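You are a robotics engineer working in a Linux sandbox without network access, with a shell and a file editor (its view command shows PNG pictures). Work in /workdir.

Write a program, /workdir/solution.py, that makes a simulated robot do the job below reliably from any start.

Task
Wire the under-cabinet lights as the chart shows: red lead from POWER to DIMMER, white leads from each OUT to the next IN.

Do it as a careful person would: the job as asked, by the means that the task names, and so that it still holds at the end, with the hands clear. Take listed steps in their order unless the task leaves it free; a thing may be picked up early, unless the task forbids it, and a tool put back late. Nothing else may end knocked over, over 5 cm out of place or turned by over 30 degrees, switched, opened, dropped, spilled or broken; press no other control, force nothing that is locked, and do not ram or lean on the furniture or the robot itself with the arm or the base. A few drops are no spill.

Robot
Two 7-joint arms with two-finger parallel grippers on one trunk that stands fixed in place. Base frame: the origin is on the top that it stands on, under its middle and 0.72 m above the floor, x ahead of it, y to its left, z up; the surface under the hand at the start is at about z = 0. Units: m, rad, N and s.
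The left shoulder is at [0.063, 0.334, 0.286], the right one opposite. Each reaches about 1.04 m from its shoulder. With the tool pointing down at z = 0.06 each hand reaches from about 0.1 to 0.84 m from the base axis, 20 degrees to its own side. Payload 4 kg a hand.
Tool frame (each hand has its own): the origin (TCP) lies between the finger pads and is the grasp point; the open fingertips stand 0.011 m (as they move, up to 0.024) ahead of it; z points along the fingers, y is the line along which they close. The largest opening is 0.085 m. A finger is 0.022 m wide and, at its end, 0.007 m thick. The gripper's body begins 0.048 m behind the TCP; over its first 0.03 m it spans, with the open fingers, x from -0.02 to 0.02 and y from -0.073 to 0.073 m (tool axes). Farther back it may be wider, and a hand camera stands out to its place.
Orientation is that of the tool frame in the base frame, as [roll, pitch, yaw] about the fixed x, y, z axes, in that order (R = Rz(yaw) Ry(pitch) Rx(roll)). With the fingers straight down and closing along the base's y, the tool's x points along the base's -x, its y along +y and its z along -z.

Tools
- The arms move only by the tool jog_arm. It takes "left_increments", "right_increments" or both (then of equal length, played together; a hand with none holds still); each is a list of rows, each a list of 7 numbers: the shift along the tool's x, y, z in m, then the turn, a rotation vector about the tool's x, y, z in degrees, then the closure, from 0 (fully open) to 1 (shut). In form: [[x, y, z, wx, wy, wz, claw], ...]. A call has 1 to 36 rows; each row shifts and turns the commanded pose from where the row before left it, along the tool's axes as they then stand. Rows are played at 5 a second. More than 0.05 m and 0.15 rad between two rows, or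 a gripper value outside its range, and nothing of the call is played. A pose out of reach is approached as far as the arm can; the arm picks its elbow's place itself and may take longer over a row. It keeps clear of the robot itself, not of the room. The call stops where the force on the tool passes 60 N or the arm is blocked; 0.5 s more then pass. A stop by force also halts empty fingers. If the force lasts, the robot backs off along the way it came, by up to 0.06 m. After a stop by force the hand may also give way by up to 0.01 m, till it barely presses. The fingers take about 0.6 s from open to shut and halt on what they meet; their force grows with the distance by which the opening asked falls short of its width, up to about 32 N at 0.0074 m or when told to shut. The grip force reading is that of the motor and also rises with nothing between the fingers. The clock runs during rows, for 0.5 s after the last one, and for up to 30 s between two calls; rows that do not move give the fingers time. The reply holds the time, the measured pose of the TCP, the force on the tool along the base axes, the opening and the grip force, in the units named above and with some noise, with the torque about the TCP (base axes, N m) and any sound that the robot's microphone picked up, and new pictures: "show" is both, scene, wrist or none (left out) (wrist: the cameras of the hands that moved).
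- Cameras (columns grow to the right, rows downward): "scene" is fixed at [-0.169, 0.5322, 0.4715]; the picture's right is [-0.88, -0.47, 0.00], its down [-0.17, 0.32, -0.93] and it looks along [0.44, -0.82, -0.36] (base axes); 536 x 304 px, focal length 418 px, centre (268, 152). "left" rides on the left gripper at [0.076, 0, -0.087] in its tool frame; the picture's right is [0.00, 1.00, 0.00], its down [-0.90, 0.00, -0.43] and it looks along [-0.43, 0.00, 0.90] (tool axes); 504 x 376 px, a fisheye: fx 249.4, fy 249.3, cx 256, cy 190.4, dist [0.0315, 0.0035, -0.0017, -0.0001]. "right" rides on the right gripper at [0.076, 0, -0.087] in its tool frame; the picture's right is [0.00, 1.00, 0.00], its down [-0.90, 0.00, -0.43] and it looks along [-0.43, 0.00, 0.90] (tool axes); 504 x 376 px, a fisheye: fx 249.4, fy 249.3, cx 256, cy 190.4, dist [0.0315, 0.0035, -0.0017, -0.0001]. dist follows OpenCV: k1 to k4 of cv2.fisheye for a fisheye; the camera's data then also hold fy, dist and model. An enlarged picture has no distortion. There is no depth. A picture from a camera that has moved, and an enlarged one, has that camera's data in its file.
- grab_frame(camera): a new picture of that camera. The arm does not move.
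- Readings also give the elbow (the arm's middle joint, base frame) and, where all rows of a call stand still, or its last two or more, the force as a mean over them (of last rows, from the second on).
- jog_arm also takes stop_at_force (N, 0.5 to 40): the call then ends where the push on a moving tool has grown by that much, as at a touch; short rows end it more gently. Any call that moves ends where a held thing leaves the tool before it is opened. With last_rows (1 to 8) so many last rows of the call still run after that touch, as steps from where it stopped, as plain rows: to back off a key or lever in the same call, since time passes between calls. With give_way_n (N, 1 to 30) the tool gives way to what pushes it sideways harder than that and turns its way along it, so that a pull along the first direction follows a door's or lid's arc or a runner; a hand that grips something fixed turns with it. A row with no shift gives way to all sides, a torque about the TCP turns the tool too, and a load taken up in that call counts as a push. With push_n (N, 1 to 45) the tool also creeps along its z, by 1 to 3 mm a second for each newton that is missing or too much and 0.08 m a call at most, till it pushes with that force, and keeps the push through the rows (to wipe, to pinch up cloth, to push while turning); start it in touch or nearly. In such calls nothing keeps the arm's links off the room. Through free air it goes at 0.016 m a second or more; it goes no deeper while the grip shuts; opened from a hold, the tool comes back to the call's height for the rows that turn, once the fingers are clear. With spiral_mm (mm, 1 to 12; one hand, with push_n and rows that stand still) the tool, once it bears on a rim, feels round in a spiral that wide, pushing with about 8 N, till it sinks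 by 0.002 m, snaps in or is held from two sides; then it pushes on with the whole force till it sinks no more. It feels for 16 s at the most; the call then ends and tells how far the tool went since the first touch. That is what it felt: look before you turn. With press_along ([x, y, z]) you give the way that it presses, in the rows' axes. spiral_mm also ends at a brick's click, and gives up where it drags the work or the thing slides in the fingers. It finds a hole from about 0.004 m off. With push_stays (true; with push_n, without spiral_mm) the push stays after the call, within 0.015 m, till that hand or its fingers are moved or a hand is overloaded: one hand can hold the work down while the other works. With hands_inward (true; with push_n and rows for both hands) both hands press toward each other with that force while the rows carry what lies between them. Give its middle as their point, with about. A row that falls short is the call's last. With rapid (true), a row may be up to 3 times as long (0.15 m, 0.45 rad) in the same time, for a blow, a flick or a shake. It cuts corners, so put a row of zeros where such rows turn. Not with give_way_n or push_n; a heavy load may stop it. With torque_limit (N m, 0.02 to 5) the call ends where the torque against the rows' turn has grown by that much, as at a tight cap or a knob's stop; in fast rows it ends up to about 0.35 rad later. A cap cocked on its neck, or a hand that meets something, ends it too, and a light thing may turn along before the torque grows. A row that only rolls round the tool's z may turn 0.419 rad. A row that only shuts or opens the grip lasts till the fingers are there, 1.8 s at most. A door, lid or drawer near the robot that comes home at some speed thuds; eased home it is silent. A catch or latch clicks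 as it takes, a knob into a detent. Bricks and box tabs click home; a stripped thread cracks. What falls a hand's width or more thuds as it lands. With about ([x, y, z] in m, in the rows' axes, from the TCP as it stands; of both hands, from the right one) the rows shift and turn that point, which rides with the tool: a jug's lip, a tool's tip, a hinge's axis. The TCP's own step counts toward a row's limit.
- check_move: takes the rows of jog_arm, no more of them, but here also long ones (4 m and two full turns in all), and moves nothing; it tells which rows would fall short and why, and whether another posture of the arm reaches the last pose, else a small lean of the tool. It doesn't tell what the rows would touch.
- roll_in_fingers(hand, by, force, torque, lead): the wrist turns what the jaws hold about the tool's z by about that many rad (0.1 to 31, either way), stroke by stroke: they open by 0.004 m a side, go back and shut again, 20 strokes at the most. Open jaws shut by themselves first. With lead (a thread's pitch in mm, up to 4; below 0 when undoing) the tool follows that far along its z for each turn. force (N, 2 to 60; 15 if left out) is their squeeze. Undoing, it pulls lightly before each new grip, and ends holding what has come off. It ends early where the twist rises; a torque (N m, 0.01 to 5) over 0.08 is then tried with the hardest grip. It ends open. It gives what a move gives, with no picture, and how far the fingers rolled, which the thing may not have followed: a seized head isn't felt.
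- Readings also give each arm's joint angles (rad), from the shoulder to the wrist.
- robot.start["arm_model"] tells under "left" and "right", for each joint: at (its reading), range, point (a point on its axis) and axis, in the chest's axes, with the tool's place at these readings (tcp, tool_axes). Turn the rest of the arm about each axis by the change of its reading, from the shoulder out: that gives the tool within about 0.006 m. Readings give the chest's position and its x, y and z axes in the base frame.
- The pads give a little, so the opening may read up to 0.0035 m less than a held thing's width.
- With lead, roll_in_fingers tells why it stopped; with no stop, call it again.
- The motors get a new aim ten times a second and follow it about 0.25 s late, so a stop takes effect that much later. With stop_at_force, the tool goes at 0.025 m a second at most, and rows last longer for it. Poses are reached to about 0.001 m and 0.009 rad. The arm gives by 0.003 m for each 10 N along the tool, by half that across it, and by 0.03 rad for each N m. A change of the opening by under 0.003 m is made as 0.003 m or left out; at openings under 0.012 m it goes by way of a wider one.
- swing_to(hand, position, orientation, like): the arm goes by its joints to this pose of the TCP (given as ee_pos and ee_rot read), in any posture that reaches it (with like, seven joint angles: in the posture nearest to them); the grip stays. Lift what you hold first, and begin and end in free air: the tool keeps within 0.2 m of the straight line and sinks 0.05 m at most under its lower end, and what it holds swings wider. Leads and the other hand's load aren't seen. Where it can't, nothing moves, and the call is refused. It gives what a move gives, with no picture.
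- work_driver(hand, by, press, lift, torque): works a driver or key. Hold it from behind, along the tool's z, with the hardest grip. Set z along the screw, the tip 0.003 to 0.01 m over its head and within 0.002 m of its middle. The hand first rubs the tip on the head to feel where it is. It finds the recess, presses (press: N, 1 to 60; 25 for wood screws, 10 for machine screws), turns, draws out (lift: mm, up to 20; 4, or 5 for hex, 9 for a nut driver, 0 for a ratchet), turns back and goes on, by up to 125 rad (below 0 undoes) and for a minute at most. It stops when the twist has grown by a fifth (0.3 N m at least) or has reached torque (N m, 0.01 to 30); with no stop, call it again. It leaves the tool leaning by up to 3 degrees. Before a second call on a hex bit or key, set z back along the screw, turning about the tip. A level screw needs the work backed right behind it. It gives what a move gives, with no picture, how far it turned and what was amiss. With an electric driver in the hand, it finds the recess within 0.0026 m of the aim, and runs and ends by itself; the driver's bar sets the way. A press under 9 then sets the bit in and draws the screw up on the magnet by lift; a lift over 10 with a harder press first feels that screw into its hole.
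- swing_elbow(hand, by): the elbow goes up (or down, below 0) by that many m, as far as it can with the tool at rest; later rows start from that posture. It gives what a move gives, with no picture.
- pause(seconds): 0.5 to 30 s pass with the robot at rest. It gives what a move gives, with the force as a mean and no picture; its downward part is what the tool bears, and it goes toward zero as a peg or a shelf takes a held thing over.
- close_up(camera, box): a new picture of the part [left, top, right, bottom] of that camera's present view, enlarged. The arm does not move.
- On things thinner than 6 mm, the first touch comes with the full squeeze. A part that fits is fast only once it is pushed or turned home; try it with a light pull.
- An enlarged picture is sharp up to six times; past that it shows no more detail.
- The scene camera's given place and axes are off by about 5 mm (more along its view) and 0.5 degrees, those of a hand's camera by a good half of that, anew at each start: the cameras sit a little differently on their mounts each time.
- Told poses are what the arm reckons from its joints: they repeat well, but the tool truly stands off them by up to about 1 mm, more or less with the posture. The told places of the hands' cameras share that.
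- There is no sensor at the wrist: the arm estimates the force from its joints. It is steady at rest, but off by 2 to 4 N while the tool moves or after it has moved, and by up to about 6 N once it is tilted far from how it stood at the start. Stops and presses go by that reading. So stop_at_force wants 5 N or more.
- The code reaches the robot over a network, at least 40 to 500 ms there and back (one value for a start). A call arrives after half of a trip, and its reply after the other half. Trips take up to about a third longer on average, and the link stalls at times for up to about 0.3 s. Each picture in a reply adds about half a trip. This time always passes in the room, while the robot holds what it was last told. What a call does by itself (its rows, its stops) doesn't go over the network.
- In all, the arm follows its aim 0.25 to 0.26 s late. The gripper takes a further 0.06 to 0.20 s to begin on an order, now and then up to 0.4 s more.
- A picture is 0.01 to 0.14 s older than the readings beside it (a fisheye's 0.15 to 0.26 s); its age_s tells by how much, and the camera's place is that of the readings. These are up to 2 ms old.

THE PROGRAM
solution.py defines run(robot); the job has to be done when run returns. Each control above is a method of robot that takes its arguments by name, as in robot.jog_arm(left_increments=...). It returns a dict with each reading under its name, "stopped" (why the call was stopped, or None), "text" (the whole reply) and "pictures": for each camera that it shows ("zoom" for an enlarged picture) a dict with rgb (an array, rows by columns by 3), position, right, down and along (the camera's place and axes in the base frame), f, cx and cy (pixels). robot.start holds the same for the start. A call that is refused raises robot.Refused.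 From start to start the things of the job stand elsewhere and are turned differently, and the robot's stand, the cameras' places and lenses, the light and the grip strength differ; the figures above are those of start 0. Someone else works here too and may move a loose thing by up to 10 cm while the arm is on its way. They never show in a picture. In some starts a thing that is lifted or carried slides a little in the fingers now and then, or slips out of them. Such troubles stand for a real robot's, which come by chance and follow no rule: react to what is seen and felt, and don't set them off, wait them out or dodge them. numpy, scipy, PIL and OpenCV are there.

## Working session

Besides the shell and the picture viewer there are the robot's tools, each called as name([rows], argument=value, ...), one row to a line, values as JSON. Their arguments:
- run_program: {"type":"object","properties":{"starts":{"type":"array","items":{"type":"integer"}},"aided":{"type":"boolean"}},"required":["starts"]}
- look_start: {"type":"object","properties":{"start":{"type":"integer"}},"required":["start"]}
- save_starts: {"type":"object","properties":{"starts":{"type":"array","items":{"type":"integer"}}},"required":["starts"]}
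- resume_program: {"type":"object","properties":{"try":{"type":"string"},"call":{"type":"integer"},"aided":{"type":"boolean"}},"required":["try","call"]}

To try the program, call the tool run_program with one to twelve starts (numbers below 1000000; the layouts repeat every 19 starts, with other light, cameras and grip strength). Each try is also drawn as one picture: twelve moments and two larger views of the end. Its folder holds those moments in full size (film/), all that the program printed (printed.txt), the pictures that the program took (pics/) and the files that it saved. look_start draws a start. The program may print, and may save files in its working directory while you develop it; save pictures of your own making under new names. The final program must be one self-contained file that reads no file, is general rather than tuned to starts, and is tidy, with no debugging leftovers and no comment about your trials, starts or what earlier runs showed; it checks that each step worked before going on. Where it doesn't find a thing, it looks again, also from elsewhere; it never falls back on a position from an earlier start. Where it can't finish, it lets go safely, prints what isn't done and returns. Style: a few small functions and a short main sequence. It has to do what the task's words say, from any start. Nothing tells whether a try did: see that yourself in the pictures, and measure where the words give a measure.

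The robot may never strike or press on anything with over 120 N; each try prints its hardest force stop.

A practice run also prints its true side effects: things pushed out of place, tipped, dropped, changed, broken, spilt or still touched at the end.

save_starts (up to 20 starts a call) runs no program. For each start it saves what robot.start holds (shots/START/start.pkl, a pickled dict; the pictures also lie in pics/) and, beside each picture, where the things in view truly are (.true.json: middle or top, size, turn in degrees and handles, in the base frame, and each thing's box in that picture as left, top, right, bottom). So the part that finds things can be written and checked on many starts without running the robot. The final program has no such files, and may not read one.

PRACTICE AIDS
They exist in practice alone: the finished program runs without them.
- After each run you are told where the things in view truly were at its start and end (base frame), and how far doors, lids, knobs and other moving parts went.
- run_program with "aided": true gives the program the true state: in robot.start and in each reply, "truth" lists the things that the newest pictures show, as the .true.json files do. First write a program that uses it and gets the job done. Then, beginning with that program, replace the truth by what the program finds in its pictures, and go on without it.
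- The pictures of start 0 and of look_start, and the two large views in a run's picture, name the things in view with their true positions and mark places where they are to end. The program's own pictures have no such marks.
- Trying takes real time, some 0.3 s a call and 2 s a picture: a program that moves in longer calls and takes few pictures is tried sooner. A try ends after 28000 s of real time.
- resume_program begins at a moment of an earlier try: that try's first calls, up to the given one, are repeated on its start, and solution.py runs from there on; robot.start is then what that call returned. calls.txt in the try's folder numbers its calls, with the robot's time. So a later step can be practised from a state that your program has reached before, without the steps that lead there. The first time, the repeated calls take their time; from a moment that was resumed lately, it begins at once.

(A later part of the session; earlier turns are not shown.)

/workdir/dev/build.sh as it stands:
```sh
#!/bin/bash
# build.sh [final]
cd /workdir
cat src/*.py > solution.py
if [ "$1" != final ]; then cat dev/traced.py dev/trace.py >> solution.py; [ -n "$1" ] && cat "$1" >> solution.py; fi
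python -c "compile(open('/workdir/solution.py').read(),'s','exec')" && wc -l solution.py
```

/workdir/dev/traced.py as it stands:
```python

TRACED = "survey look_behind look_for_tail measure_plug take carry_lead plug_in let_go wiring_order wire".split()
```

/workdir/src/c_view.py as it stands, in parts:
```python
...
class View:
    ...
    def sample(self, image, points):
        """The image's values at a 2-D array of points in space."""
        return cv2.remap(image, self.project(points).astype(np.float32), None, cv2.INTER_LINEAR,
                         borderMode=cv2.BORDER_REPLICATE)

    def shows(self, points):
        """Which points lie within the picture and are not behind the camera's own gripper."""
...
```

```bash
cd /workdir && cat src/a_head.py src/b_model.py src/c_view.py
```

```text
"""Wire the under-cabinet lights: red lead POWER -> DIMMER, white leads from each OUT to the next IN.

Poses are 4 x 4 matrices in the base frame.
Rail frame: origin on the table under the middle of the dimmer's front, x toward light 3, y into the sockets.
Plug frame: origin in the middle of its body, x toward the pin, z up when it lies flat.
Chart frame: origin in the middle of its front foot, x along the foot, y toward its back.
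"""
import functools
import itertools
from dataclasses import dataclass

import cv2
import numpy as np
from scipy import ndimage
from scipy.optimize import least_squares
from scipy.spatial.transform import Rotation

HANDS = ("left", "right")

# ---------------------------------------------------------------- geometry


def pose(position=(0, 0, 0), turn=(0, 0, 0)):
    """A pose from a position and a rotation vector."""
    out = np.eye(4)
    out[:3, :3] = Rotation.from_rotvec(turn).as_matrix()
    out[:3, 3] = position
    return out


def flat_pose(x, y, z, yaw):
    return pose((x, y, z), (0, 0, yaw))


def unpose(t):
    """The position and rotation vector of a pose, as six numbers."""
    return np.r_[t[:3, 3], Rotation.from_matrix(t[:3, :3]).as_rotvec()]


def inverse(t):
    return np.linalg.inv(t)


def apply(t, points):
    return np.asarray(points, float) @ t[:3, :3].T + t[:3, 3]


def heading(t):
    return np.arctan2(t[1, 0], t[0, 0])


def wrap(angle):
    return (angle + np.pi) % (2 * np.pi) - np.pi


def length(v):
    return np.sqrt(np.einsum("...i,...i", v, v))


def unit(v):
    return v / np.maximum(length(v), 1e-12)[..., None]


def corners(low, high):
    return np.array(list(itertools.product(*zip(low, high))), float)


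def rounded(low, high, radius):
    """A convex part: a box with rounded edges, as inner corners and a radius."""
    return corners(np.add(low, radius), np.subtract(high, radius)), radius


# ---------------------------------------------------------------- the things of the job

PITCH = 0.135
MODULES = [((k * PITCH - 0.044, 0, 0.012), (k * PITCH + 0.044, 0.08, 0.038)) for k in range(4)]
MODULE_PARTS = [rounded(low, high, 0.002) for low, high in MODULES]
RAIL_BOXES = MODULES + [((-0.198, 0, 0.012), (-0.086, 0.062, 0.042)), ((-0.223, 0, 0), (0.493, 0.086, 0.012)),
                        ((0.1, 0.018, 0.03), (0.44, 0.078, 0.044))]
BENCH = ((-0.51, -0.335), (0.79, 0.545))  # in the frame of the rail that is screwed to it; the wall is at its back
CHART_WIDTH, CHART_LEAN, CHART_DEPTH, CHART_HEIGHT = 0.42, 0.143, 0.193, 0.265

SOCKET_HEIGHT = 0.026
SOCKETS = {"POWER OUT": -0.113, "DIMMER IN": -0.027, "DIMMER OUT": 0.027, "1 IN": 0.108, "1 OUT": 0.162,
           "2 IN": 0.243, "2 OUT": 0.297, "3 IN": 0.378}
WIRING = [("red", "POWER OUT", "DIMMER IN"), ("white", "DIMMER OUT", "1 IN"), ("white", "1 OUT", "2 IN"),
          ("white", "2 OUT", "3 IN")]

PLUG_HALF, PLUG_FRONT, PIN, PLUG_TAIL, CABLE = 0.0065, 0.0125, 0.009, -0.0245, 0.225
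PLUG_PARTS = [rounded((-PLUG_FRONT, -PLUG_HALF, -PLUG_HALF), (PLUG_FRONT, PLUG_HALF, PLUG_HALF), 0.0012)]


def seat(rail, socket, roll=0.0):
    """The pose of a plug that is home in a socket, rolled about its pin."""
    return rail @ flat_pose(SOCKETS[socket], -PLUG_FRONT, SOCKET_HEIGHT, np.pi / 2) @ pose(turn=(roll, 0, 0))


# ---------------------------------------------------------------- pictures


class View:
    """A picture, its camera's pose and lens, and the pose and opening of the hand that took it."""

    def __init__(self, picture, tool, width, correction, table=None):
        self.rgb = picture["rgb"].astype(np.float32)
        told = np.eye(4)
        told[:3] = np.column_stack([picture[key] for key in ("right", "down", "along", "position")])
        self.tool, self.width = tool, width
        self.shift = tool @ correction @ inverse(tool)
        self.camera = self.shift @ told
        self.eye = self.camera[:3, 3]
        self.focal = np.array([picture["f"], picture.get("fy", picture["f"])])
        self.centre = np.array([picture["cx"], picture["cy"]])
        self.fisheye = picture["dist"] if picture.get("model") == "fisheye" else None
        self.table = table_colour(self) if table is None else table
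        red, green, blue = np.moveaxis(np.log(self.rgb + 8) - self.table, 2, 0)
        self.tint = {"white": np.clip(np.minimum(blue, 1.5 * green + 0.3) / 0.9, 0, 1),
                     "red": np.clip((red - green) / 0.7, 0, 1) * (red > -0.6)}
        self.edges = {"white": self.rgb[..., 2].copy(), "red": 100 * np.maximum(red - green, 0) * np.minimum(np.exp(red + 0.7), 1)}

    def project(self, points):
        local = (points - self.eye) @ self.camera[:3, :3]
        if self.fisheye is None:
            return local[..., :2] / np.maximum(local[..., 2:], 1e-4) * self.focal + self.centre
        angle = np.arctan2(length(local[..., :2]), local[..., 2])
        bent = angle * (1 + angle ** 2 * np.polyval(self.fisheye[::-1], angle ** 2))
        return unit(local[..., :2]) * bent[..., None] * self.focal + self.centre

    def sample(self, image, points):
        """The image's values at a 2-D array of points in space."""
        return cv2.remap(image, self.project(points).astype(np.float32), None, cv2.INTER_LINEAR,
                         borderMode=cv2.BORDER_REPLICATE)

    def shows(self, points):
        """Which points lie within the picture and are not behind the camera's own gripper."""
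        pixel = self.project(points)
        seen = np.all((pixel > 2) & (pixel < np.subtract(self.rgb.shape[1::-1], 3)), axis=-1)
        if self.fisheye is not None:
            seen &= length(pixel - self.centre) < 262
        eye, local = apply(inverse(self.tool), self.eye), apply(inverse(self.tool), points)
        for x in (-0.012, 0.0, 0.012, 0.021):
            share = (eye[0] - x) / np.maximum(eye[0] - local[..., 0], 1e-6)
            y, z = (eye[k] + share * (local[..., k] - eye[k]) for k in (1, 2))
            out = np.abs(y) - self.width / 2
            tip = finger_tip(self.width)
            finger = (x < 0.02) & (z < tip + 0.002) & (out > -0.001) & (out < 0.016)
            linkage = (z < tip - 0.034) & (out > -0.003 + 0.9 * (z - tip + 0.04)) & (np.abs(y) < 0.08)
            seen &= ~((share < 1) & (finger | linkage))
        return seen


def finger_tip(width):
    """How far the fingertips stand ahead of the tool's origin at this opening."""
    return 0.024 - 0.013 * (width / 0.085) ** 2


class Grid:
    """Evenly spaced points on a level plane; rows run along the frame's y, columns along its x."""

    def __init__(self, frame, low, high, step, z):
        self.frame, self.low, self.step, self.z = frame, np.array(low), step, z
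        columns, rows = np.meshgrid(*(np.arange(int((b - a) / step)) for a, b in zip(low, high)))
        self.points = self.place(np.dstack([columns, rows]))

    def place(self, cells):
        flat = self.low + np.asarray(cells) * self.step
        return apply(self.frame, np.concatenate([flat, np.full_like(flat[..., :1], self.z)], axis=-1))


def table_colour(view):
    """The logarithm of the commonest warm colour under the camera."""
    around = Grid(flat_pose(*view.eye[:2], 0, 0), (-1, -1), (1, 1), 0.03, 0).points
    around = view.eye * (1, 1, 0) + (around - view.eye * (1, 1, 0)) * min(0.4, 1.5 * view.eye[2])
    logs = np.log(view.sample(view.rgb, around)[view.shows(around)] + 8)
    near = length(logs[:, None] - logs[None, ::5]) < 0.15
    warm = logs[:, 0] - logs[:, 2] >= np.percentile(logs[:, 0] - logs[:, 2], 60)
    return np.median(logs[near[:, np.argmax(near[warm].sum(0))]], axis=0).astype(np.float32)


def overhead(views, colour, grid):
    """From -1 to 1, whether the views show that colour at the grid's points; 0 where none shows the point."""
    seen = np.array([view.shows(grid.points) for view in views])
    layers = np.array([2 * view.sample(view.tint[colour], grid.points) - 1 for view in views])
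    return ((seen * layers).sum(0) / np.maximum(seen.sum(0), 1)).astype(np.float32)


def match_pattern(image, grid, pattern, reach, yaws, count=1):
    """The best (score, level pose) pairs at which pattern(x, y), with weights from -1 to 1, matches an image."""
    cells = int(reach / grid.step)
    x, y = np.meshgrid(*[np.arange(-cells, cells + 1) * grid.step] * 2)
    best, best_yaw = np.full(image.shape, -1.0), np.zeros(image.shape)
    for yaw in yaws:
        weights = pattern(x * np.cos(yaw) + y * np.sin(yaw), y * np.cos(yaw) - x * np.sin(yaw)).astype(np.float32)
        score = cv2.filter2D(image, -1, weights / np.abs(weights).sum(), borderType=cv2.BORDER_CONSTANT)
        best_yaw[score > best] = yaw
        best = np.maximum(best, score)
    rows, columns = np.nonzero(best == ndimage.maximum_filter(best, int(0.6 * cells) * 2 + 1))
    peaks = sorted(zip(best[rows, columns], rows, columns), reverse=True)[:count]
    return [(score, flat_pose(*grid.place((column, row))[:2], 0, best_yaw[row, column] + heading(grid.frame)))
            for score, row, column in peaks]


def outline(parts, eye, spacing):
    """Points on the silhouette of convex parts as seen from eye, and the outward normals there."""
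    points, normals = [], []
    for vertices, radius in parts:
        along = unit(vertices.mean(0) - eye)
        across = np.linalg.svd(along[None])[2][1:]
        flat = (vertices - eye) @ across.T / ((vertices - eye) @ along)[:, None]
        hull = vertices[cv2.convexHull((flat * 1e3).astype(np.float32), returnPoints=False)[:, 0]]
        for a, b in zip(hull, np.roll(hull, -1, axis=0)):
            count = int(length(b - a) / spacing + 0.5)
            normal = unit(np.cross(a - eye, b - a))
            normal *= np.sign(normal @ (a - vertices.mean(0)))
            points += [a + (b - a) * (k + 0.5) / count + radius * normal for k in range(count)]
            normals += [normal] * count
    return np.reshape(points, (-1, 3)), np.reshape(normals, (-1, 3))


def edge_offsets(view, image, points, normals, reach):
    """How far along each normal the image falls most steeply, and by which share it falls there."""
    pixel = length(points - view.eye) / view.focal[0]
    step = np.maximum(0.5 * pixel, reach / 25)
    offsets = np.arange(-30, 31) * step[:, None]
    profile = view.sample(image, points[:, None] + offsets[..., None] * normals[:, None])
    fall = -ndimage.gaussian_filter1d(profile, 1.5, axis=1, order=1)
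    share = fall / (ndimage.gaussian_filter1d(profile, 2.5, axis=1) + 20)
    peak = np.argmax(share * (np.abs(offsets) <= np.maximum(reach, 2 * pixel)[:, None]), axis=1)
    window = np.maximum(fall, 0) ** 2 * (np.abs(np.arange(61) - peak[:, None] + 0.5) < 4) + 1e-9
    return (window * offsets).sum(1) / window.sum(1), 4 * share[np.arange(len(peak)), peak], pixel


def fit_outline(view, image, parts, guess, leeway, reaches, spacing):
    """Move a thing's pose until its silhouette lies on the image's edges.

    leeway holds the standard deviations of the guess along and about the thing's own axes.
    Returns the pose, its information matrix and the share of the visible silhouette that was matched.
    """
    found, prior = guess, np.diag(1 / np.square(leeway))
    information, matched = np.zeros((6, 6)), 0.0
    for reach in reaches:
        points, normals = outline(parts, apply(inverse(found), view.eye), spacing)
        seen = view.shows(apply(found, points))
        if seen.sum() < 8:
            return guess, np.zeros((6, 6)), 0.0
        points, normals = points[seen], normals[seen]
        offset, contrast, pixel = edge_offsets(view, image, apply(found, points), normals @ found[:3, :3].T, reach)
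        rows, noise = np.hstack([normals, np.cross(points, normals)]), 0.5 * pixel + 1e-4
        moved, change = unpose(inverse(guess) @ found), np.zeros(6)
        for tolerance in reach * np.array([1, 0.5, 0.3, 0.2, 0.15]):
            miss = (offset - rows @ change) / np.maximum(tolerance, noise)
            weight = (contrast > 0.12) / (1 + miss ** 2) ** 2 / noise ** 2 / 4
            information = rows.T * weight @ rows
            change = np.linalg.solve(information + prior, rows.T * weight @ offset - prior @ moved)
        found = found @ pose(change[:3], change[3:])
        matched = np.mean((contrast > 0.12) & (np.abs(offset - rows @ change) < 2 * noise))
    return found, information, matched


def rail_pattern(x, y):
    """Four white tops with darker gaps and borders."""
    x = x + 1.5 * PITCH
    index = np.clip(np.round(x / PITCH), 0, 3)
    beside, behind = np.abs(x - index * PITCH), np.abs(y)
    top = (beside < 0.04) & (behind < 0.037)
    gap = (beside > 0.052) & (beside < 0.12) & (behind < 0.037)
    border = (beside < 0.07) & (behind > 0.047) & (behind < 0.057)
    return top * 1.0 - gap * 1.0 - border * 0.5


def bare_share(views, grid):
    """The share of a grid's points at which the views show the table's warm colour."""
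    logs = np.vstack([np.log(v.sample(v.rgb, grid.points)[v.shows(grid.points)] + 8) - v.table for v in views])
    return np.mean(logs[:, 0] - logs[:, 2] > -0.3) if len(logs) > 100 else 0.4


def find_rail(views):
    """The rail's rough pose, or None; the black power supply marks its first end."""
    grid = Grid(np.eye(4), (-0.3, -0.9), (1.2, 0.9), 0.006, 0.038)
    (score, middle), = match_pattern(overhead(views, "white", grid), grid, rail_pattern, 0.33,
                                     np.radians(np.arange(0, 180, 2)))
    choices = [middle @ flat_pose(0, 0, 0, yaw) @ pose((-1.5 * PITCH, -0.04, 0)) for yaw in (0, np.pi)]
    bare = [bare_share(views, Grid(rail, (-0.19, 0.012), (-0.08, 0.072), 0.004, 0.012)) for rail in choices]
    return choices[int(np.argmin(bare))] if score > 0.55 and min(bare) < min(0.15, max(bare) - 0.12) else None


def chart_pattern(x, y):
    """The chart's front foot: white behind it, table before it and past its ends."""
    along = np.abs(x) - CHART_WIDTH / 2
    sheet = (along < 0) & (y > 0.002) & (y < 0.014)
    before = (along < 0.04) & (y < -0.002) & (y > -0.014)
    past = (along > 0.006) & (along < 0.04) & (y >= -0.002) & (y < 0.01)
    return sheet * 1.0 - before - past


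def find_chart(views, rail):
    """The score and pose of the best place for the chart on the bench behind the rail."""
    grid = Grid(rail, (-0.45, 0.1), (0.75, 0.5), 0.003, 0)
    return match_pattern(overhead(views, "white", grid), grid, chart_pattern, 0.255,
                         np.radians(np.arange(-30, 31)))[0]


def plug_pattern(x, y):
    """A plug's body and tail, with bare table beside them and past the pin."""
    y = np.abs(y)
    body = (np.abs(x) < 0.011) & (y < 0.0055)
    tail = (x < -0.013) & (x > -0.03) & (y < 0.002)
    beside = (np.abs(x) < 0.012) & (y > 0.0105) & (y < 0.0135)
    shoulders = (np.abs(x) > 0.018) & (np.abs(x) < 0.025) & (y > 0.006) & (y < 0.01)
    ahead = (x > 0.026) & (x < 0.033) & (y < 0.006)
    return body + 1.5 * tail - 1.0 * beside - shoulders - ahead


def spot_plugs(view, colour, room, middle, reach):
    """(score, rough pose) of what looks like a plug lying on the bench near a point."""
    grid = Grid(flat_pose(*middle[:2], 0, heading(room.rail)), -np.array(reach), reach, 0.001, PLUG_HALF)
    found = match_pattern(overhead([view], colour, grid), grid, plug_pattern, 0.035,
                          np.radians(np.arange(0, 360, 7.5)), 12)
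    return [(score, plug @ pose((0, 0, PLUG_HALF))) for score, plug in found if score > 0.45]
```

```bash
cd /workdir && cat src/d_body.py src/e_plan.py
```

```text
# ---------------------------------------------------------------- the arms and the room that they need

SHOULDER = {"left": np.array([0.06, 0.33, 0.286]), "right": np.array([0.06, -0.33, 0.286])}
SENSE = {"left": np.array([-1, 1, 1, 1, 1, 1, 1]), "right": np.array([1, 1, -1, 1, -1, 1, -1])}
UPPER_ARM, FOREARM, HAND = 0.421, 0.314, 0.3095
LOWEST = np.array([-2.9, -1.0, -2.9, 0.35, -2.9, -1.98, -2.9])
HIGHEST = np.array([2.9, 1.9, 2.9, 2.505, 2.9, 1.98, 2.9])
EFFORT = np.array([1, 1, 0.7, 1, 0.5, 0.6, 0.3])
PARKED = np.array([0, 0, 0, 0.5, 0, -0.4, 0])
SWIVELS = np.array([0, 0.2, -0.2, 0.45, -0.45, 0.75, -0.75])
ABOUT_FACE = np.diag([-1.0, -1, 1])


def euler(axes, angles):
    return Rotation.from_euler(axes, angles).as_matrix()


def forward(hand, postures):
    """Elbow, wrist and tool pose for each row of joint angles."""
    angles = np.atleast_2d(postures) * SENSE[hand]
    upper = euler("ZYZ", angles[:, :3])
    lower = upper @ euler("Y", angles[:, 3:4])
    elbow = SHOULDER[hand] + UPPER_ARM * upper[:, :, 2]
    wrist = elbow + FOREARM * lower[:, :, 2]
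    tool = np.tile(np.eye(4), (len(angles), 1, 1))
    tool[:, :3, :3] = lower @ euler("ZYZ", angles[:, 4:]) @ ABOUT_FACE
    tool[:, :3, 3] = wrist + HAND * tool[:, :3, 2]
    return elbow, wrist, tool


def ball_joint(turn, flipped):
    """The z-y-z angles of rotations, with the middle angle below zero where flipped."""
    sign = np.where(flipped, -1, 1)
    return np.stack([np.arctan2(sign * turn[..., 1, 2], sign * turn[..., 0, 2]),
                     sign * np.arccos(np.clip(turn[..., 2, 2], -1, 1)),
                     np.arctan2(sign * turn[..., 2, 1], -sign * turn[..., 2, 0])], axis=-1)


def backward(hand, tools):
    """Joint angles for tool poses, with one more axis: each swivel of the elbow, with either flip of the wrist."""
    tools = np.asarray(tools)[..., None, :, :]
    reach = tools[..., :3, 3] - HAND * tools[..., :3, 2] - SHOULDER[hand]
    span, along = length(reach)[..., None], unit(reach)
    side = unit(np.cross((0, 0, 1), along))
    axis = np.cos(SWIVELS)[:, None] * side + np.sin(SWIVELS)[:, None] * np.cross(along, side)
    rise = np.arccos(np.clip((UPPER_ARM ** 2 + span ** 2 - FOREARM ** 2) / (2 * UPPER_ARM * span), -1, 1))
    first = np.cos(rise) * along + np.sin(rise) * np.cross(along, axis)
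    second = unit(reach - UPPER_ARM * first)
    upper, lower = (np.stack([np.cross(axis, link), axis, link], axis=-1) for link in (first, second))
    shoulder = ball_joint(upper, upper[..., 2, 0] > 0)
    bend = np.arccos(np.clip((first * second).sum(-1, keepdims=True), -1, 1))
    turn = lower.swapaxes(-1, -2) @ tools[..., :3, :3] @ ABOUT_FACE
    flips = [np.concatenate([shoulder, bend, ball_joint(turn, flip)], axis=-1) for flip in (False, True)]
    return np.concatenate(flips, axis=-2) * SENSE[hand]


def hand_balls(width):
    """Balls (x, y, z, radius) in the tool frame that cover the hand, with more to spare away from the tips."""
    tip, pad = finger_tip(width), width / 2
    half = [(x, pad + 0.0035, tip - z, 0.0035) for x in (-0.0078, 0.0078) for z in (0.0032, 0.009, 0.015)]
    half += [(x, pad + 0.0065, tip - z, 0.0065) for x in (-0.005, 0.005) for z in (0.022, 0.03, 0.038)]
    half += [(x, pad + y, tip - z, 0.012) for x in (-0.008, 0.008) for y, z in ((0.011, 0.052), (0.027, 0.066))]
    half += [(0, 0.049 + 0.12 * width, -0.067, 0.024), (0, 0.018, -0.066, 0.026), (0.064, 0.024, -0.152, 0.032)]
    middle = [(0, 0, -0.105, 0.048), (0, 0, -0.15, 0.052), (0, 0, -0.2, 0.054), (0, 0, -0.25, 0.056),
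              (-0.04, 0, -0.098, 0.028), (-0.04, 0, -0.12, 0.028), (0.085, 0, -0.098, 0.03), (0.055, 0, -0.112, 0.022)]
    return np.vstack([half, np.multiply(half, (1, -1, 1, 1)), middle])


def box_distance(points, low, high):
    outside = np.abs(points - np.add(low, high) / 2) - np.subtract(high, low) / 2
    return length(np.maximum(outside, 0))


def rod_distance(points, a, b, radius):
    offset, span = points - a, np.subtract(b, a)
    share = np.clip(np.einsum("...i,...i", offset, span) / length(span) ** 2, 0, 1)
    return length(offset - share[..., None] * span) - radius


class Room:
    """What a hand and its arm have to keep clear of."""

    def __init__(self, rail, postures):
        self.rail, self.postures = rail, postures
        self.chart = None
        self.plugged = set()
        self.working = None

    def fixture_distance(self, points):
        """To the rail with its modules, the chart and the wall."""
        local = apply(inverse(self.rail), points)
        gap = BENCH[1][1] - local[..., 1]
        low = local[..., 2] < 0.16
        if low.any():
            gap[low] = np.min([gap[low]] + [box_distance(local[low], *box) for box in RAIL_BOXES], axis=0)
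        if self.chart is None:
            return np.minimum(gap, box_distance(local, (-0.3, 0.17, 0), (0.6, BENCH[1][1], CHART_HEIGHT)))
        x, y, z = np.moveaxis(apply(inverse(self.chart), points), -1, 0)
        front = (CHART_LEAN * z - CHART_HEIGHT * y) / np.hypot(CHART_LEAN, CHART_HEIGHT)
        return np.minimum(gap, np.max([front, np.abs(x) - CHART_WIDTH / 2, y - CHART_DEPTH, z - CHART_HEIGHT], axis=0))

    def robot_distance(self, points, hand):
        """To the trunk, both arms' columns, and the other arm."""
        other = HANDS[hand == "left"]
        elbow, wrist, tool = (part[0] for part in forward(other, self.postures[other]))
        rods = [((-0.01, 0, 0), (-0.01, 0, 0.05), 0.05), ((-0.01, 0, 0.1), (-0.18, 0, 0.85), 0.028),
                ((-0.17, 0, 0.86), (-0.09, 0, 0.84), 0.075),
                (SHOULDER[other], elbow, 0.075), (elbow, wrist, 0.07), (wrist, tool[:3, 3], 0.11)]
        for top in SHOULDER.values():
            rods += [(top * (1, 1, 0), top, 0.046), (top, top + (0, 0, 0.01), 0.068)]
        return np.min([rod_distance(points, *rod) for rod in rods]
                      + [box_distance(points, (-0.12, -0.032, 0.07), (0.062, 0.032, 0.105))], axis=0)

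    def distance(self, points, hand):
        return np.minimum(self.fixture_distance(points), self.robot_distance(points, hand))

    def clearance(self, hand, postures, width, floor):
        """The least free space round arm and hand in each posture, all but the fingers kept above the height floor."""
        shape, postures = np.shape(postures)[:-1], np.reshape(postures, (-1, 7))
        result = np.full(len(postures), -1.0)
        within = np.all((postures > LOWEST) & (postures < HIGHEST), axis=1)
        if within.any():
            elbow, wrist, tool = forward(hand, postures[within])
            balls = hand_balls(width)
            points = balls[:, :3] @ tool[:, :3, :3].swapaxes(1, 2) + tool[:, None, :3, 3]
            own = rod_distance(points, SHOULDER[hand], elbow[:, None], 0.055)
            steps = np.linspace(0, 1, 6)[:, None]
            links = np.concatenate([elbow[:, None] + 0.5 * steps * (SHOULDER[hand] - elbow)[:, None],
                                    wrist[:, None] + steps * (elbow - wrist)[:, None]], axis=1)
            around = np.minimum(self.distance(points, hand), own) - balls[:, 3]
            above = np.where(balls[:, 3] > 0.007, points[..., 2] - balls[:, 3] - floor, 1)
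            result[within] = np.hstack([around, above, self.distance(links, hand) - 0.068]).min(1)
        return result.reshape(shape)


# ---------------------------------------------------------------- planning

GRIPS = [(side, np.radians(lean)) for side in (1, -1) for lean in (0, 12, 24, 32, 38, -15)]
ROLLS = np.radians([0, 12, -12, 24, -24, 36, -36])
LAYS = np.radians(np.arange(-80, 81, 16))
HOLD, AJAR, OPEN = 0.013, 0.022, 0.032
CARRY_HEIGHT, LAY_LENGTH = 0.35, 0.21


def grip_pose(side, lean):
    """The tool in the plug's frame: camera on the pin's side (1) or the lead's (-1), hand leaning over the pin.

    The fingertips end just above the table, and far enough back to leave the socket's module untouched.
    """
    setback = max(0.002, 0.011 / np.cos(lean) + 0.012 * np.tan(lean) + 0.003 - PLUG_FRONT)
    height = 0.0012 - PLUG_HALF + 0.011 * abs(np.sin(lean))
    tips = pose((height * np.tan(lean) - setback, 0, height), (0, lean, 0))
    return tips @ np.diag([side, -side, -1.0, 1]) @ pose((0, 0, -finger_tip(HOLD)))


GRIP_POSES = np.array([grip_pose(*grip) for grip in GRIPS])
GRIP_COSTS = np.array([1.5 * lean ** 2 + 0.2 * (side < 0) for side, lean in GRIPS])


def shifted(t, by):
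    """A pose moved along the base's axes."""
    return pose(by) @ t


def strain(postures):
    """How awkward postures are: twisted, stretched, or near the end of a joint's range."""
    excess = np.maximum(np.abs(postures) - (2.5, 1.4, 2.0, 2.45, 2.0, 1.8, 2.4), 0)
    return (excess @ (2, 1, 1, 4, 1, 2, 2) + 2 * np.maximum(0.8 - postures[..., 3], 0)
            + 0.1 * np.abs(postures[..., [2, 4]]).sum(-1))


def rate_ways(room, hand, ways, width, floor):
    """For ways (..., step, 4, 4) of the tool: the postures (..., branch, step, 7) and each branch's cost."""
    postures = backward(hand, ways).swapaxes(-2, -3)
    gap = room.clearance(hand, postures, width, floor).min(-1)
    smooth = np.abs(np.diff(postures, axis=-2)).max((-1, -2), initial=0) < 1.0
    cost = strain(postures).max(-1) + 0.6 * np.abs(np.tile(SWIVELS, 2)) + 60 * np.maximum(0.008 - gap, 0)
    return postures, np.where((gap > 0) & smooth, cost, np.inf)


def pick_way(plug, grip):
    """The tool before the plug, round it, and lifted with it."""
    tool = plug @ grip
    return np.array([tool @ pose((0, 0, -0.07)), tool @ pose((0, 0, -0.03)), tool, shifted(tool, (0, 0, 0.06))])


def socket_way(home):
    """The plug over the module, above its place, just before the socket, and home."""
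    before = home @ pose((-PIN - 0.002, 0, 0))
    return np.array([shifted(home @ pose((0.012, 0, 0)), (0, 0, 0.06)), shifted(before, (0, 0, 0.028)), before, home])


def rate_picks(room, hand, plug):
    """Postures and costs by grip and branch for taking a plug."""
    postures, cost = rate_ways(room, hand, np.array([pick_way(plug, grip) for grip in GRIP_POSES]), OPEN, 0.012)
    return postures, cost + GRIP_COSTS[:, None] + 0.4 * (hand != room.working)


def rate_puts(room, hand, socket):
    """Postures and costs by grip, roll and branch for putting a plug into a socket."""
    plugs = np.array([socket_way(seat(room.rail, socket, roll)) for roll in ROLLS])
    postures, cost = rate_ways(room, hand, plugs @ GRIP_POSES[:, None, None], 0.018, 0.03)
    return postures, cost + 1.5 * ROLLS[:, None] ** 2


def lead_turn(room, first, second, plug):
    """The turn of a lead's loose plug that takes it to its socket without a twist in the lead."""
    return np.pi * np.sign(SOCKETS[second] - SOCKETS[first]) - wrap(heading(plug) - heading(room.rail) + np.pi / 2)


def plug_turn(hand, starts, ends, grip):
    """How far a held plug turns about the vertical when the joints go straight from starts to ends."""
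    postures = starts[:, None] + np.linspace(0, 1, 12)[:, None] * (ends - starts)[:, None]
    plugs = forward(hand, postures.reshape(-1, 7))[2] @ inverse(grip)
    return wrap(np.diff(np.arctan2(plugs[:, 1, 0], plugs[:, 0, 0]).reshape(-1, 12))).sum(1)


@dataclass
class Plan:
    """How one plug gets into one socket."""
    cost: float
    hand: str
    plug: np.ndarray
    grip: np.ndarray
    pick: np.ndarray
    socket: str
    roll: float
    put: np.ndarray
    lay: np.ndarray = ()


def second_plans(room, puts, plug, first, second):
    """Plans, best first, for the loose plug of a lead whose other plug is in the socket first."""
    plans, wanted = [], lead_turn(room, first, second, plug)
    for hand in HANDS:
        picks, pick_cost = rate_picks(room, hand, plug)
        postures, put_cost = puts[hand, second]
        for g, grip in enumerate(GRIP_POSES):
            cost = pick_cost[g][:, None, None] + put_cost[g]
            a, r, b = np.nonzero(cost < min(cost.min() + 1.5, 1e3))
            if len(a):
                starts, ends = picks[g, a, -1], postures[g, r, b, 0]
                twisted = np.abs(plug_turn(hand, starts, ends, grip) - wanted) > np.pi
                total = cost[a, r, b] + 2.0 * twisted + 0.3 * length((ends - starts) * EFFORT)
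                plans += [Plan(total[k], hand, plug, grip, picks[g, a[k], 0], second, ROLLS[r[k]], ends[k])
                          for k in np.argsort(total)[:2]]
    return sorted(plans, key=lambda plan: plan.cost)


def laid_plug(room, socket, angle):
    """Where the trailing plug comes to lie when its lead is laid out from a socket at this angle to straight out."""
    return room.rail @ flat_pose(SOCKETS[socket], -0.03, PLUG_HALF, angle - np.pi / 2) @ pose((LAY_LENGTH, 0, 0))


def rate_lays(room, puts, first, second):
    """For each angle of laying, the cost of fetching the trailing plug from there."""
    costs = np.full(len(LAYS), np.inf)
    for k, angle in enumerate(LAYS):
        plug = laid_plug(room, first, angle)
        line = apply(plug, np.linspace((-LAY_LENGTH + 0.02, 0, 0.01), (0.03, 0, 0.01), 12))
        gaps = room.robot_distance(line, "left")
        if gaps.min() > 0.003 and gaps[-2] > 0.04:
            plans = second_plans(room, puts, plug, first, second)
            costs[k] = plans[0].cost + 20 * max(0.1 - gaps[-2], 0) + 0.3 * angle ** 2 if plans else np.inf
    return costs


def crowding(room, first, plugged):
    """For each angle of laying, the cost of the trailing plug landing near the loop of a finished lead."""
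    places = apply(inverse(room.rail), [laid_plug(room, first, angle)[:3, 3] for angle in LAYS])
    loops = [((SOCKETS[a] - 0.01, -0.14, 0), (SOCKETS[b] + 0.01, 0, 0.05)) for _, a, b in WIRING if a in plugged]
    return sum(40 * np.clip(0.06 - box_distance(places, *loop), 0, 0.08) for loop in loops)


def lay_way(room, socket, angle, roll):
    """The held plug on its way down, so that the trailing plug lands at its place and tips away from the socket."""
    hover = socket_way(seat(room.rail, socket, roll))[0]
    out = (laid_plug(room, socket, angle)[:3, 3] + 0.04 * room.rail[:3, 1] - hover[:3, 3]) * (1, 1, 0)
    steps = ((1, CARRY_HEIGHT), (0.95, 0.26), (0.5, 0.185), (0, hover[2, 3]))
    return np.array([shifted(hover, share * out + (0, 0, z - hover[2, 3])) for share, z in steps])


def first_plans(room, puts, lays, plugs, sockets):
    """Plans, best first, for taking one of the (cost, plug) pairs of loose leads to one of two sockets."""
    plans = []
    for hand in HANDS:
        rated = [rate_picks(room, hand, plug) for _, plug in plugs]
        picks = np.array([postures for postures, _ in rated])
        pick_cost = np.array([cost + extra for (_, cost), (extra, _) in zip(rated, plugs)])
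        for socket in sockets:
            put_cost, lay_cost = puts[hand, socket][1], lays[socket] + crowding(room, socket, room.plugged)
            rough = pick_cost.min((0, 2))[:, None] + put_cost.min(2)
            for g, r in zip(*np.unravel_index(np.argsort(rough, axis=None)[:16], rough.shape)):
                if np.isfinite(rough[g, r] + lay_cost.min()):
                    ways = np.array([lay_way(room, socket, angle, ROLLS[r]) for angle in LAYS]) @ GRIP_POSES[g]
                    postures, way_cost = rate_ways(room, hand, ways, HOLD, 0.04)
                    cost = 0.3 * way_cost + lay_cost[:, None] + put_cost[g, r]
                    d, b = np.unravel_index(cost.argmin(), cost.shape)
                    p, a = np.unravel_index(pick_cost[:, g].argmin(), pick_cost[:, g].shape)
                    plans.append(Plan(cost[d, b] + pick_cost[p, g, a], hand, plugs[p][1], GRIP_POSES[g], picks[p, g, a, 0],
                                      socket, ROLLS[r], postures[d, b, -1], postures[d, b, :-1]))
    return sorted((plan for plan in plans if np.isfinite(plan.cost)), key=lambda plan: plan.cost)


def wiring_order(room, puts, lays):
    """The red lead first, then the white ones in the order that leaves the most room for laying each."""
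    def cost(order):
        return sum(min(min(1e3, min(puts[hand, socket][1].min() for hand in HANDS)
                           + (lays[socket] + crowding(room, socket, {done[1] for done in order[:k]})).min())
                       for socket in lead[1:]) for k, lead in enumerate(order))
    return min(([WIRING[0], *whites] for whites in itertools.permutations(WIRING[1:])), key=cost)


def route(allowed, start, goal, rng):
    """Postures that lead from start to goal with at most two stops between, all allowed on the way; or None."""
    def free(a, b):
        return allowed(np.linspace(a, b, int(np.abs(b - a).max() / 0.04) + 2)).all()

    if free(start, goal):
        return [goal]
    stops = start + rng.random((2500, 1)) * (goal - start) + rng.normal(size=(2500, 7)) * rng.uniform(0.05, 0.8, (2500, 1))
    stops = np.clip(stops, LOWEST + 0.02, HIGHEST - 0.02)
    stops = stops[allowed(stops)][:150]
    outward = functools.cache(lambda i: free(start, stops[i]))
    inward = functools.cache(lambda i: free(stops[i], goal))
    cost = (length((stops - start) * EFFORT)[:, None] + length((stops[:, None] - stops) * EFFORT)
            + length((stops - goal) * EFFORT) + 0.3 * (1 - np.eye(len(stops))))
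    pairs = (pair for pair in zip(*np.unravel_index(np.argsort(cost, axis=None), cost.shape))
             if outward(pair[0]) and inward(pair[1]))
    for i, j in itertools.islice(pairs, 150):
        if free(stops[i], stops[j]):
            return [stops[i], goal] if i == j else [stops[i], stops[j], goal]
    return None
```

```bash
cd /workdir && cat src/f_robot.py src/g_job.py
```

```text
# ---------------------------------------------------------------- the robot


class Setback(Exception):
    """A step did not work; the job goes on from a new look."""


class Worker:
    """The robot, its latest readings, and what it has learnt of its cameras and the room."""

    def __init__(self, robot):
        self.robot, self.state = robot, robot.start
        self.opening = {hand: 0.085 for hand in HANDS}
        self.lens = {hand: View(robot.start["pictures"][hand], self.tool(hand), 0.085, np.eye(4)) for hand in HANDS}
        self.mount = {hand: np.eye(4) for hand in HANDS}
        self.sightings, self.heard = [], ""
        self.rng = np.random.default_rng(0)
        self.room = None

    def call(self, name, **arguments):
        try:
            reply = getattr(self.robot, name)(**arguments)
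        except self.robot.Refused as refusal:
            raise Setback(f"{name} was refused: {refusal}") from None
        self.state = {**self.state, **reply}
        self.heard += "".join(line for line in reply["text"].splitlines() if line.startswith("heard"))
        return reply

    def tool(self, hand):
        out = pose(self.state[hand + "_ee_pos"])
        out[:3, :3] = euler("xyz", self.state[hand + "_ee_rot"])
        return out

    def joints(self, hand):
        return np.array(self.state[hand + "_joint angles"])

    def width(self, hand):
        return self.state[hand + "_width"]

    def rows(self, hand, rows, **options):
        """Play rows of (shift, turn) at the present opening; returns why they were stopped, or None."""
        claw = float(np.clip(1 - self.opening[hand] / 0.085, 0, 1))
        rows = [[*map(float, row[:3]), *map(float, np.degrees(row[3:])), claw] for row in rows]
        return self.call("jog_arm", **{hand + "_increments": rows}, **options)["stopped"]

    def jog(self, hand, tools, step=0.02, **options):
        """Go straight through tool poses; returns why the move was stopped, or None."""
        rows, here = [], self.tool(hand)
        for there in tools:
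            change = unpose(inverse(here) @ there)
            count = int(max(length(change[:3]) / step, length(change[3:]) / 0.1)) + 1
            stations = [pose(*np.split(change * k / count, 2)) for k in range(count + 1)]
            rows += [unpose(inverse(a) @ b) for a, b in zip(stations, stations[1:])]
            here = there
        for first in range(0, len(rows), 36):
            stopped = self.rows(hand, rows[first:first + 36], **options)
            if stopped:
                return stopped
        return None

    def fingers(self, hand, opening):
        self.opening[hand] = opening
        self.rows(hand, np.zeros((2, 6)))

    def swing(self, hand, posture):
        """Go to a posture straight in the joints, in pieces short enough to keep to that line."""
        start = self.joints(hand)
        count = int(np.max(np.abs(posture - start) * EFFORT) / 0.7) + 1
        for like in np.linspace(start, posture, count + 1)[1:]:
            tool = forward(hand, like)[2][0]
            stopped = self.call("swing_to", hand=hand, position=tool[:3, 3].tolist(), like=like.tolist(),
                                orientation=Rotation.from_matrix(tool[:3, :3]).as_euler("xyz").tolist())["stopped"]
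            if stopped or length(self.tool(hand)[:3, 3] - tool[:3, 3]) > 0.02:
                raise Setback(f"the {hand} arm did not get through: {stopped}")

    def find_route(self, hand, start, goal, width, rule=None):
        """A way through free air on which rule(tool poses) holds; only near its ends may it pass close to things."""
        ends = np.clip([start, goal], LOWEST + 0.001, HIGHEST - 0.001)

        def spare(postures):
            tools = forward(hand, postures)[2]
            tips = tools[:, 2, 3] + 0.025 * tools[:, 2, 2]
            gap = np.minimum(self.room.clearance(hand, postures, width, 0.04), tips - 0.045)
            return gap if rule is None else np.minimum(gap, rule(tools))

        at_ends = spare(ends) - 0.003

        def allowed(postures):
            needed = np.min(at_ends + 0.04 * length((postures[:, None] - ends) * EFFORT), axis=1)
            return spare(postures) > np.minimum(needed, 0.012)

        return route(allowed, *ends, self.rng)

    def move(self, hand, goals, rule=None):
        """Go to the first of these postures to which there is a way, with the other arm parked."""
        if self.room.working not in (None, hand):
            self.park(self.room.working)
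        self.room.working = hand
        for goal in goals:
            stops = self.find_route(hand, self.joints(hand), goal, self.width(hand), rule)
            if stops:
                for posture in stops:
                    self.swing(hand, posture)
                return
        raise Setback(f"no free way for the {hand} arm")

    def park(self, hand):
        self.move(hand, [np.r_[PARKED[:6], 0.5 * self.joints(hand)[6]]])
        self.room.postures[hand], self.room.working = self.joints(hand), None

    def ranked(self, hand, tools, extra=0.0):
        """(cost, posture) of the best few ways to stand at one of these tool poses in free air."""
        postures, cost = rate_ways(self.room, hand, np.asarray(tools)[:, None], self.width(hand), 0.05)
        postures = postures[:, :, 0]
        cost = cost + np.reshape(extra, (-1, 1)) + 0.3 * length((postures - self.joints(hand)) * EFFORT)
        best = zip(*np.unravel_index(np.argsort(cost, axis=None)[:4], cost.shape))
        return [(cost[k], postures[k]) for k in best if np.isfinite(cost[k])]

    def picture(self, hand):
        self.call("pause", seconds=0.5)
        picture = self.call("grab_frame", camera=hand)["pictures"][hand]
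        return View(picture, self.tool(hand), self.width(hand), self.mount[hand])

    def enlarged(self, hand, point, radius, table):
        """An enlarged picture of the ball round a point."""
        lens = self.lens[hand]
        as_at_start = apply(lens.tool @ inverse(self.tool(hand) @ self.mount[hand]), point)
        half = np.clip(radius / length(as_at_start - lens.eye) * lens.focal[0], 42, 180)
        middle = np.clip(lens.project(as_at_start), half, np.subtract(lens.rgb.shape[1::-1], half))
        box = [int(edge) for edge in (*(middle - half), *(middle + half))]
        picture = self.call("close_up", camera=hand, box=box)["pictures"]["zoom"]
        return View(picture, self.tool(hand), self.width(hand), self.mount[hand], table)

    def look(self, point, distance, hands=HANDS, facings=(), weight=1.0):
        """A picture of a point from above; facings are the wanted yaws of its rows against the rail."""
        choices = []
        for hand in hands:
            camera = inverse(self.lens[hand].tool) @ self.lens[hand].camera
            yaws, tilts = (part.ravel() for part in np.meshgrid(np.arange(16) * np.pi / 8, (-0.5, -0.25, 0, 0.25)))
            cameras = np.array([flat_pose(*point, heading(self.room.rail) + yaw) @ pose(turn=(np.pi + tilt, 0, 0))
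                                @ pose((0, 0, -distance), (-0.2, 0, 0)) for yaw, tilt in zip(yaws, tilts)])
            sight = np.linspace(point, cameras[:, :3, 3], 12)[2:]
            extra = np.where(self.room.distance(sight, hand).min(0) > 0.015, 2 * tilts ** 2, 3)
            extra += weight * np.min([np.abs(wrap(yaws - facing)) for facing in facings], axis=0) if facings else 0
            choices += [(cost + 1.5 * (self.room.working not in (None, hand)), hand, posture)
                        for cost, posture in self.ranked(hand, cameras @ inverse(camera), extra)]
        if not choices:
            raise Setback("no hand can get a look there")
        choices.sort(key=lambda choice: choice[0])
        hand = choices[0][1]
        self.move(hand, [posture for _, who, posture in choices if who == hand])
        return self.picture(hand)

    def calibrate(self, hand):
        """Fit the rail's pose and the seat of the cameras to pictures of the modules from three sides."""
        if any(who == hand for who, *_ in self.sightings):
            return
        spots = apply(self.room.rail, [(u, 0.04, 0.038) for u in (0.1, 0.2, 0.3)])
        spot = spots[np.argmin(np.abs(length(spots - SHOULDER[hand]) - 0.5))]
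        facings = [0, np.pi / 2, np.pi, -np.pi / 2]
        for _ in range(3):
            view = self.look(spot, 0.26, [hand], facings, 3.0)
            facings.remove(min(facings, key=lambda f: abs(wrap(heading(view.camera) - heading(self.room.rail) - f))))
            found, information, matched = fit_outline(view, view.edges["white"], MODULE_PARTS, self.room.rail,
                                                      (0.02, 0.02, 0.01, 0.03, 0.03, 0.03),
                                                      (0.012, 0.006, 0.003, 0.002), 0.005)
            if matched > 0.6:
                self.sightings.append((hand, view.tool, inverse(view.shift) @ found, information))
                self.room.rail, self.mount = adjust(self.room.rail, self.sightings)


def adjust(rail, sightings):
    """The rail's pose and the cameras' mounts that best explain all sightings of the rail."""
    def unpack(x):
        return rail @ flat_pose(*x[:4]), {hand: pose(*x[4 + 6 * k:10 + 6 * k].reshape(2, 3)) for k, hand in enumerate(HANDS)}

    def misses(x):
        place, mounts = unpack(x)
        out = [[place[2, 3] / 0.0005], x[4:] / np.tile(np.repeat([0.003, 0.005], 3), 2)]
        for hand, tool, seen, information in sightings:
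            spread = np.linalg.inv(information + np.eye(6)) + np.diag(np.repeat([0.0005, 0.0015], 3) ** 2)
            miss = unpose(inverse(place) @ tool @ mounts[hand] @ inverse(tool) @ seen)
            out.append(np.linalg.solve(np.linalg.cholesky(spread), miss))
        return np.concatenate(out)

    return unpack(least_squares(misses, np.zeros(16), loss="soft_l1", f_scale=2, x_scale=0.003).x)


# ---------------------------------------------------------------- finding things


def survey(worker):
    """Find the rail from above the start, park both arms, and find the chart."""
    for hand in HANDS:
        tool = worker.tool(hand)
        worker.jog(hand, [shifted(tool, (0, 0, max(0.38 - tool[2, 3], 0)))], 0.03)
    views, starts = [], {hand: worker.joints(hand) for hand in HANDS}
    for k, (nod, turn) in enumerate(((0, 0), (0.4, 0), (0.2, 0.8), (0.2, 1.6), (0, 2.4))):
        for hand in HANDS:
            if k:
                posture = starts[hand] + (0, 0, 0, 0, 0, nod, -np.sign(starts[hand][6]) * turn)
                worker.swing(hand, np.clip(posture, LOWEST, HIGHEST))
            views.append(worker.picture(hand))
        rail = find_rail(views) if k else None
        if rail is not None:
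            worker.room = Room(rail, {hand: worker.joints(hand) for hand in HANDS})
            for hand in HANDS:
                worker.park(hand)
            return
    raise Setback("the rail with the lights is not to be seen")


def in_sight(room, view, point):
    """Whether a point is on the open bench, with nothing known between it and the camera."""
    sight = point + np.arange(0, 0.25, 0.008)[:, None] * unit(view.eye - point)
    seated = [rod_distance(sight, *apply(seat(room.rail, socket), [(PLUG_FRONT, 0, 0), (PLUG_TAIL, 0, 0)]), 0.008)
              for socket in room.plugged]
    on_bench = box_distance(apply(inverse(room.rail), point)[:2], *BENCH) == 0
    return on_bench and np.min([room.distance(sight, room.working), *seated]) > 0.003


def loose_plugs(room, view, colour, middle, reach):
    return [(score, plug) for score, plug in spot_plugs(view, colour, room, middle, reach)
            if score > 0.62 and in_sight(room, view, plug[:3, 3])]


def look_behind(worker, colour, attempt):
    """Look at the bench behind the rail: place the chart, and return the loose plugs of a colour."""
    room = worker.room
    middle = apply(room.rail, ((0.135, -0.05, 0.32)[attempt % 3], 0.18, 0))
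    view = worker.look(middle, 0.46 if attempt % 3 == 0 else 0.4, facings=(0, np.pi), weight=2.0)
    score, chart = find_chart([view], room.rail)
    if score > 0.7:
        room.chart = chart
    if room.chart is None:
        raise Setback("the chart is not to be seen")
    return loose_plugs(room, view, colour, apply(room.rail, (0.135, 0.08, 0)), (0.6, 0.38))


def look_for_tail(worker, colour, socket, expected, attempt):
    """The loose plug of the lead that is in a socket."""
    room = worker.room
    anchor = apply(seat(room.rail, socket), (PLUG_TAIL, 0, 0))
    middle = (0.35 * anchor + 0.65 * expected) * (1, 1, 0)
    view = worker.look(middle, 0.3, facings=[attempt * np.pi / 2] if attempt else ())
    plugs = [(score, plug) for score, plug in loose_plugs(room, view, colour, anchor, (0.3, 0.3))
             if length(apply(plug, (PLUG_TAIL, 0, 0)) - anchor) < CABLE + 0.02
             and apply(inverse(room.rail), plug[:3, 3])[1] < 0]
    if not plugs:
        raise Setback(f"the loose end of the lead in {socket} is not to be seen")
    return max(plugs, key=lambda found: found[0])[1]


def measure_plug(worker, hand, colour, expected):
    """The exact pose of the plug that should lie under the hand."""
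    wide = worker.picture(hand)
    spots = [plug for _, plug in spot_plugs(wide, colour, worker.room, expected[:3, 3], (0.07, 0.07))
             if length(plug[:3, 3] - expected[:3, 3]) < 0.02 and abs(heading(inverse(expected) @ plug)) < 0.5]
    if not spots:
        raise Setback("the plug is no longer where it was seen")
    view = worker.enlarged(hand, spots[0][:3, 3], 0.035, wide.table)
    plug, _, matched = fit_outline(view, view.edges[colour], PLUG_PARTS, spots[0], (0.005, 0.005, 0.0003, 0.01, 0.01, 0.2),
                                   (0.004, 0.002, 0.001, 0.001), 0.0012)
    if matched < 0.45:
        raise Setback("what lies there is not a plug lying flat")
    return flat_pose(*plug[:2, 3], PLUG_HALF, heading(plug))


# ---------------------------------------------------------------- handling a plug


def take(worker, plan, colour):
    """Grip the plan's plug and lift it clear of the bench; returns the tool's pose in the plug's frame."""
    hand = plan.hand
    worker.move(hand, [plan.pick])
    if worker.opening[hand] != OPEN:
        worker.fingers(hand, OPEN)
    plug = measure_plug(worker, hand, colour, plan.plug)
    _, near, around, lifted = pick_way(plug, plan.grip)
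    worker.jog(hand, [near, around @ pose((0, 0, -0.016))])
    worker.jog(hand, [around], 0.005, stop_at_force=10)
    worker.fingers(hand, 0)
    grip = inverse(plug) @ worker.tool(hand)
    if not 0.0105 < worker.width(hand) < 0.015:
        raise Setback(f"the fingers closed to {worker.width(hand)} m, which is no plug")
    grip[1, 3] = 0
    worker.enlarged(hand, plug[:3, 3], 0.02, worker.lens[hand].table)
    worker.jog(hand, [lifted])
    return grip


def carry_lead(worker, plan):
    """Lift a whole lead by its plug, carry it hanging, and lay it out before the socket."""
    hand, room = plan.hand, worker.room
    held = inverse(plan.grip)

    def hanging(tools):
        plugs = tools @ held
        lead = (plugs @ (-0.07, 0, 0, 1))[:, None, :3] - np.linspace((0, 0, 0.05), (0, 0, 0.24), 5)
        return np.minimum(plugs[:, 2, 3] - CARRY_HEIGHT + 0.04, room.distance(lead, hand).min(1) - 0.015)

    tops = np.array([pose(apply(plan.plug, (-back, 0, CARRY_HEIGHT))) @ pose(turn=tilt) @ flat_pose(0, 0, 0, heading(plan.plug))
                     for back in (0.03, 0.1) for tilt in itertools.product((-0.6, -0.3, 0, 0.3, 0.6), (-0.6, -0.3, 0, 0.3, 0.6), (0,))]) @ plan.grip
    worker.move(hand, [posture for _, posture in worker.ranked(hand, tops, 30 * np.maximum(-hanging(tops), 0))])
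    worker.move(hand, [plan.lay[0]], hanging)
    for posture in (*plan.lay[1:], plan.put):
        worker.swing(hand, posture)


def tether(room, hand, grip, socket):
    """A rule for a plug whose lead is in a socket: how much of the lead is to spare."""
    anchor = apply(seat(room.rail, socket), (PLUG_TAIL, 0, 0))

    def slack(tools):
        tails = (tools @ inverse(grip) @ (PLUG_TAIL, 0, 0, 1))[:, :3]
        line = np.linspace(anchor, tails, 8)[2:]
        return np.minimum(CABLE - 0.02 - length(tails - anchor), room.robot_distance(line, hand).min(0) + 0.015)

    return slack


def plug_in(worker, plan, grip):
    """Bring the held plug to its socket, feel for the hole and press it home."""
    hand = plan.hand
    worker.call("pause", seconds=0.5)
    worker.enlarged(hand, (worker.tool(hand) @ inverse(grip))[:3, 3], 0.02, worker.lens[hand].table)
    home = seat(worker.room.rail, plan.socket, plan.roll)
    _, above, before, inside = socket_way(home) @ grip
    worker.heard = ""
    worker.jog(hand, [above])
    if worker.jog(hand, [before], 0.005, stop_at_force=10):
        raise Setback("something is in the way before the socket")
    worker.jog(hand, [inside], 0.002, stop_at_force=6)
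    worker.rows(hand, np.zeros((3, 6)), push_n=25, spiral_mm=4, press_along=grip[0, :3].tolist())
    print("  seat", plan.socket, (1000 * unpose(inverse(home) @ worker.tool(hand) @ inverse(grip))).round(1), worker.heard)
    if "snap" not in worker.heard:
        raise Setback("the plug did not snap in")
    worker.room.plugged.add(plan.socket)


def let_go(worker, hand):
    """Open the fingers a little and draw them back."""
    worker.fingers(hand, AJAR)
    worker.jog(hand, [worker.tool(hand) @ pose((0, 0, -0.07))])


# ---------------------------------------------------------------- the job


def wire(worker, puts, lays, colour, sockets, attempt):
    room = worker.room
    if not room.plugged & set(sockets):
        plugs = [(1 - score, plug) for score, plug in look_behind(worker, colour, attempt)]
        plans = first_plans(room, puts, lays, plugs, sockets) if plugs else []
        if not plans:
            raise Setback(f"no {colour} plug is to be seen that a hand can take there")
        plan = plans[0]
        worker.calibrate(plan.hand)
        grip = take(worker, plan, colour)
        carry_lead(worker, plan)
        worker.landing = (forward(plan.hand, plan.lay[0])[2][0] @ inverse(grip))[:3, 3] - 0.04 * room.rail[:3, 1]
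        plug_in(worker, plan, grip)
        let_go(worker, plan.hand)
    first, second = sorted(sockets, key=lambda socket: socket not in room.plugged)
    plug = look_for_tail(worker, colour, first, worker.landing, attempt)
    plans = second_plans(room, puts, plug, first, second)
    if not plans:
        raise Setback("no hand can take the loose end where it lies")
    plan = plans[0]
    worker.calibrate(plan.hand)
    grip = take(worker, plan, colour)
    worker.move(plan.hand, [plan.put], tether(room, plan.hand, grip, first))
    plug_in(worker, plan, grip)
    let_go(worker, plan.hand)


def run(robot):
    worker = Worker(robot)
    survey(worker)
    room = worker.room
    look_behind(worker, "red", 0)
    worker.calibrate(room.working)
    puts = {(hand, socket): rate_puts(room, hand, socket) for hand in HANDS for socket in SOCKETS}
    lays = {a: rate_lays(room, puts, a, b) for _, *pair in WIRING for a, b in (pair, pair[::-1])}
    for colour, *sockets in wiring_order(room, puts, lays):
        for attempt in range(2):
            try:
                wire(worker, puts, lays, colour, sockets, attempt)
                break
            except Setback as setback:
                print("  setback:", setback)
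                let_go(worker, room.working)
    worker.park(room.working)
```

```bash
cd /workdir && python - <<'E'
import re
p='src/c_view.py'
s=open(p).read()
s=s.replace("""    logs = np.log(view.sample(view.rgb, around)[view.shows(around)] + 8)
    near =""","""    seen = view.shows(around)
    logs = np.log((view.sample(view.rgb, around)[seen] if seen.sum() > 50 else view.rgb[::8, ::8].reshape(-1, 3)) + 8)
    near =""")
open(p,'w').write(s)
E
dev/build.sh
```

```text
1174 solution.py
```

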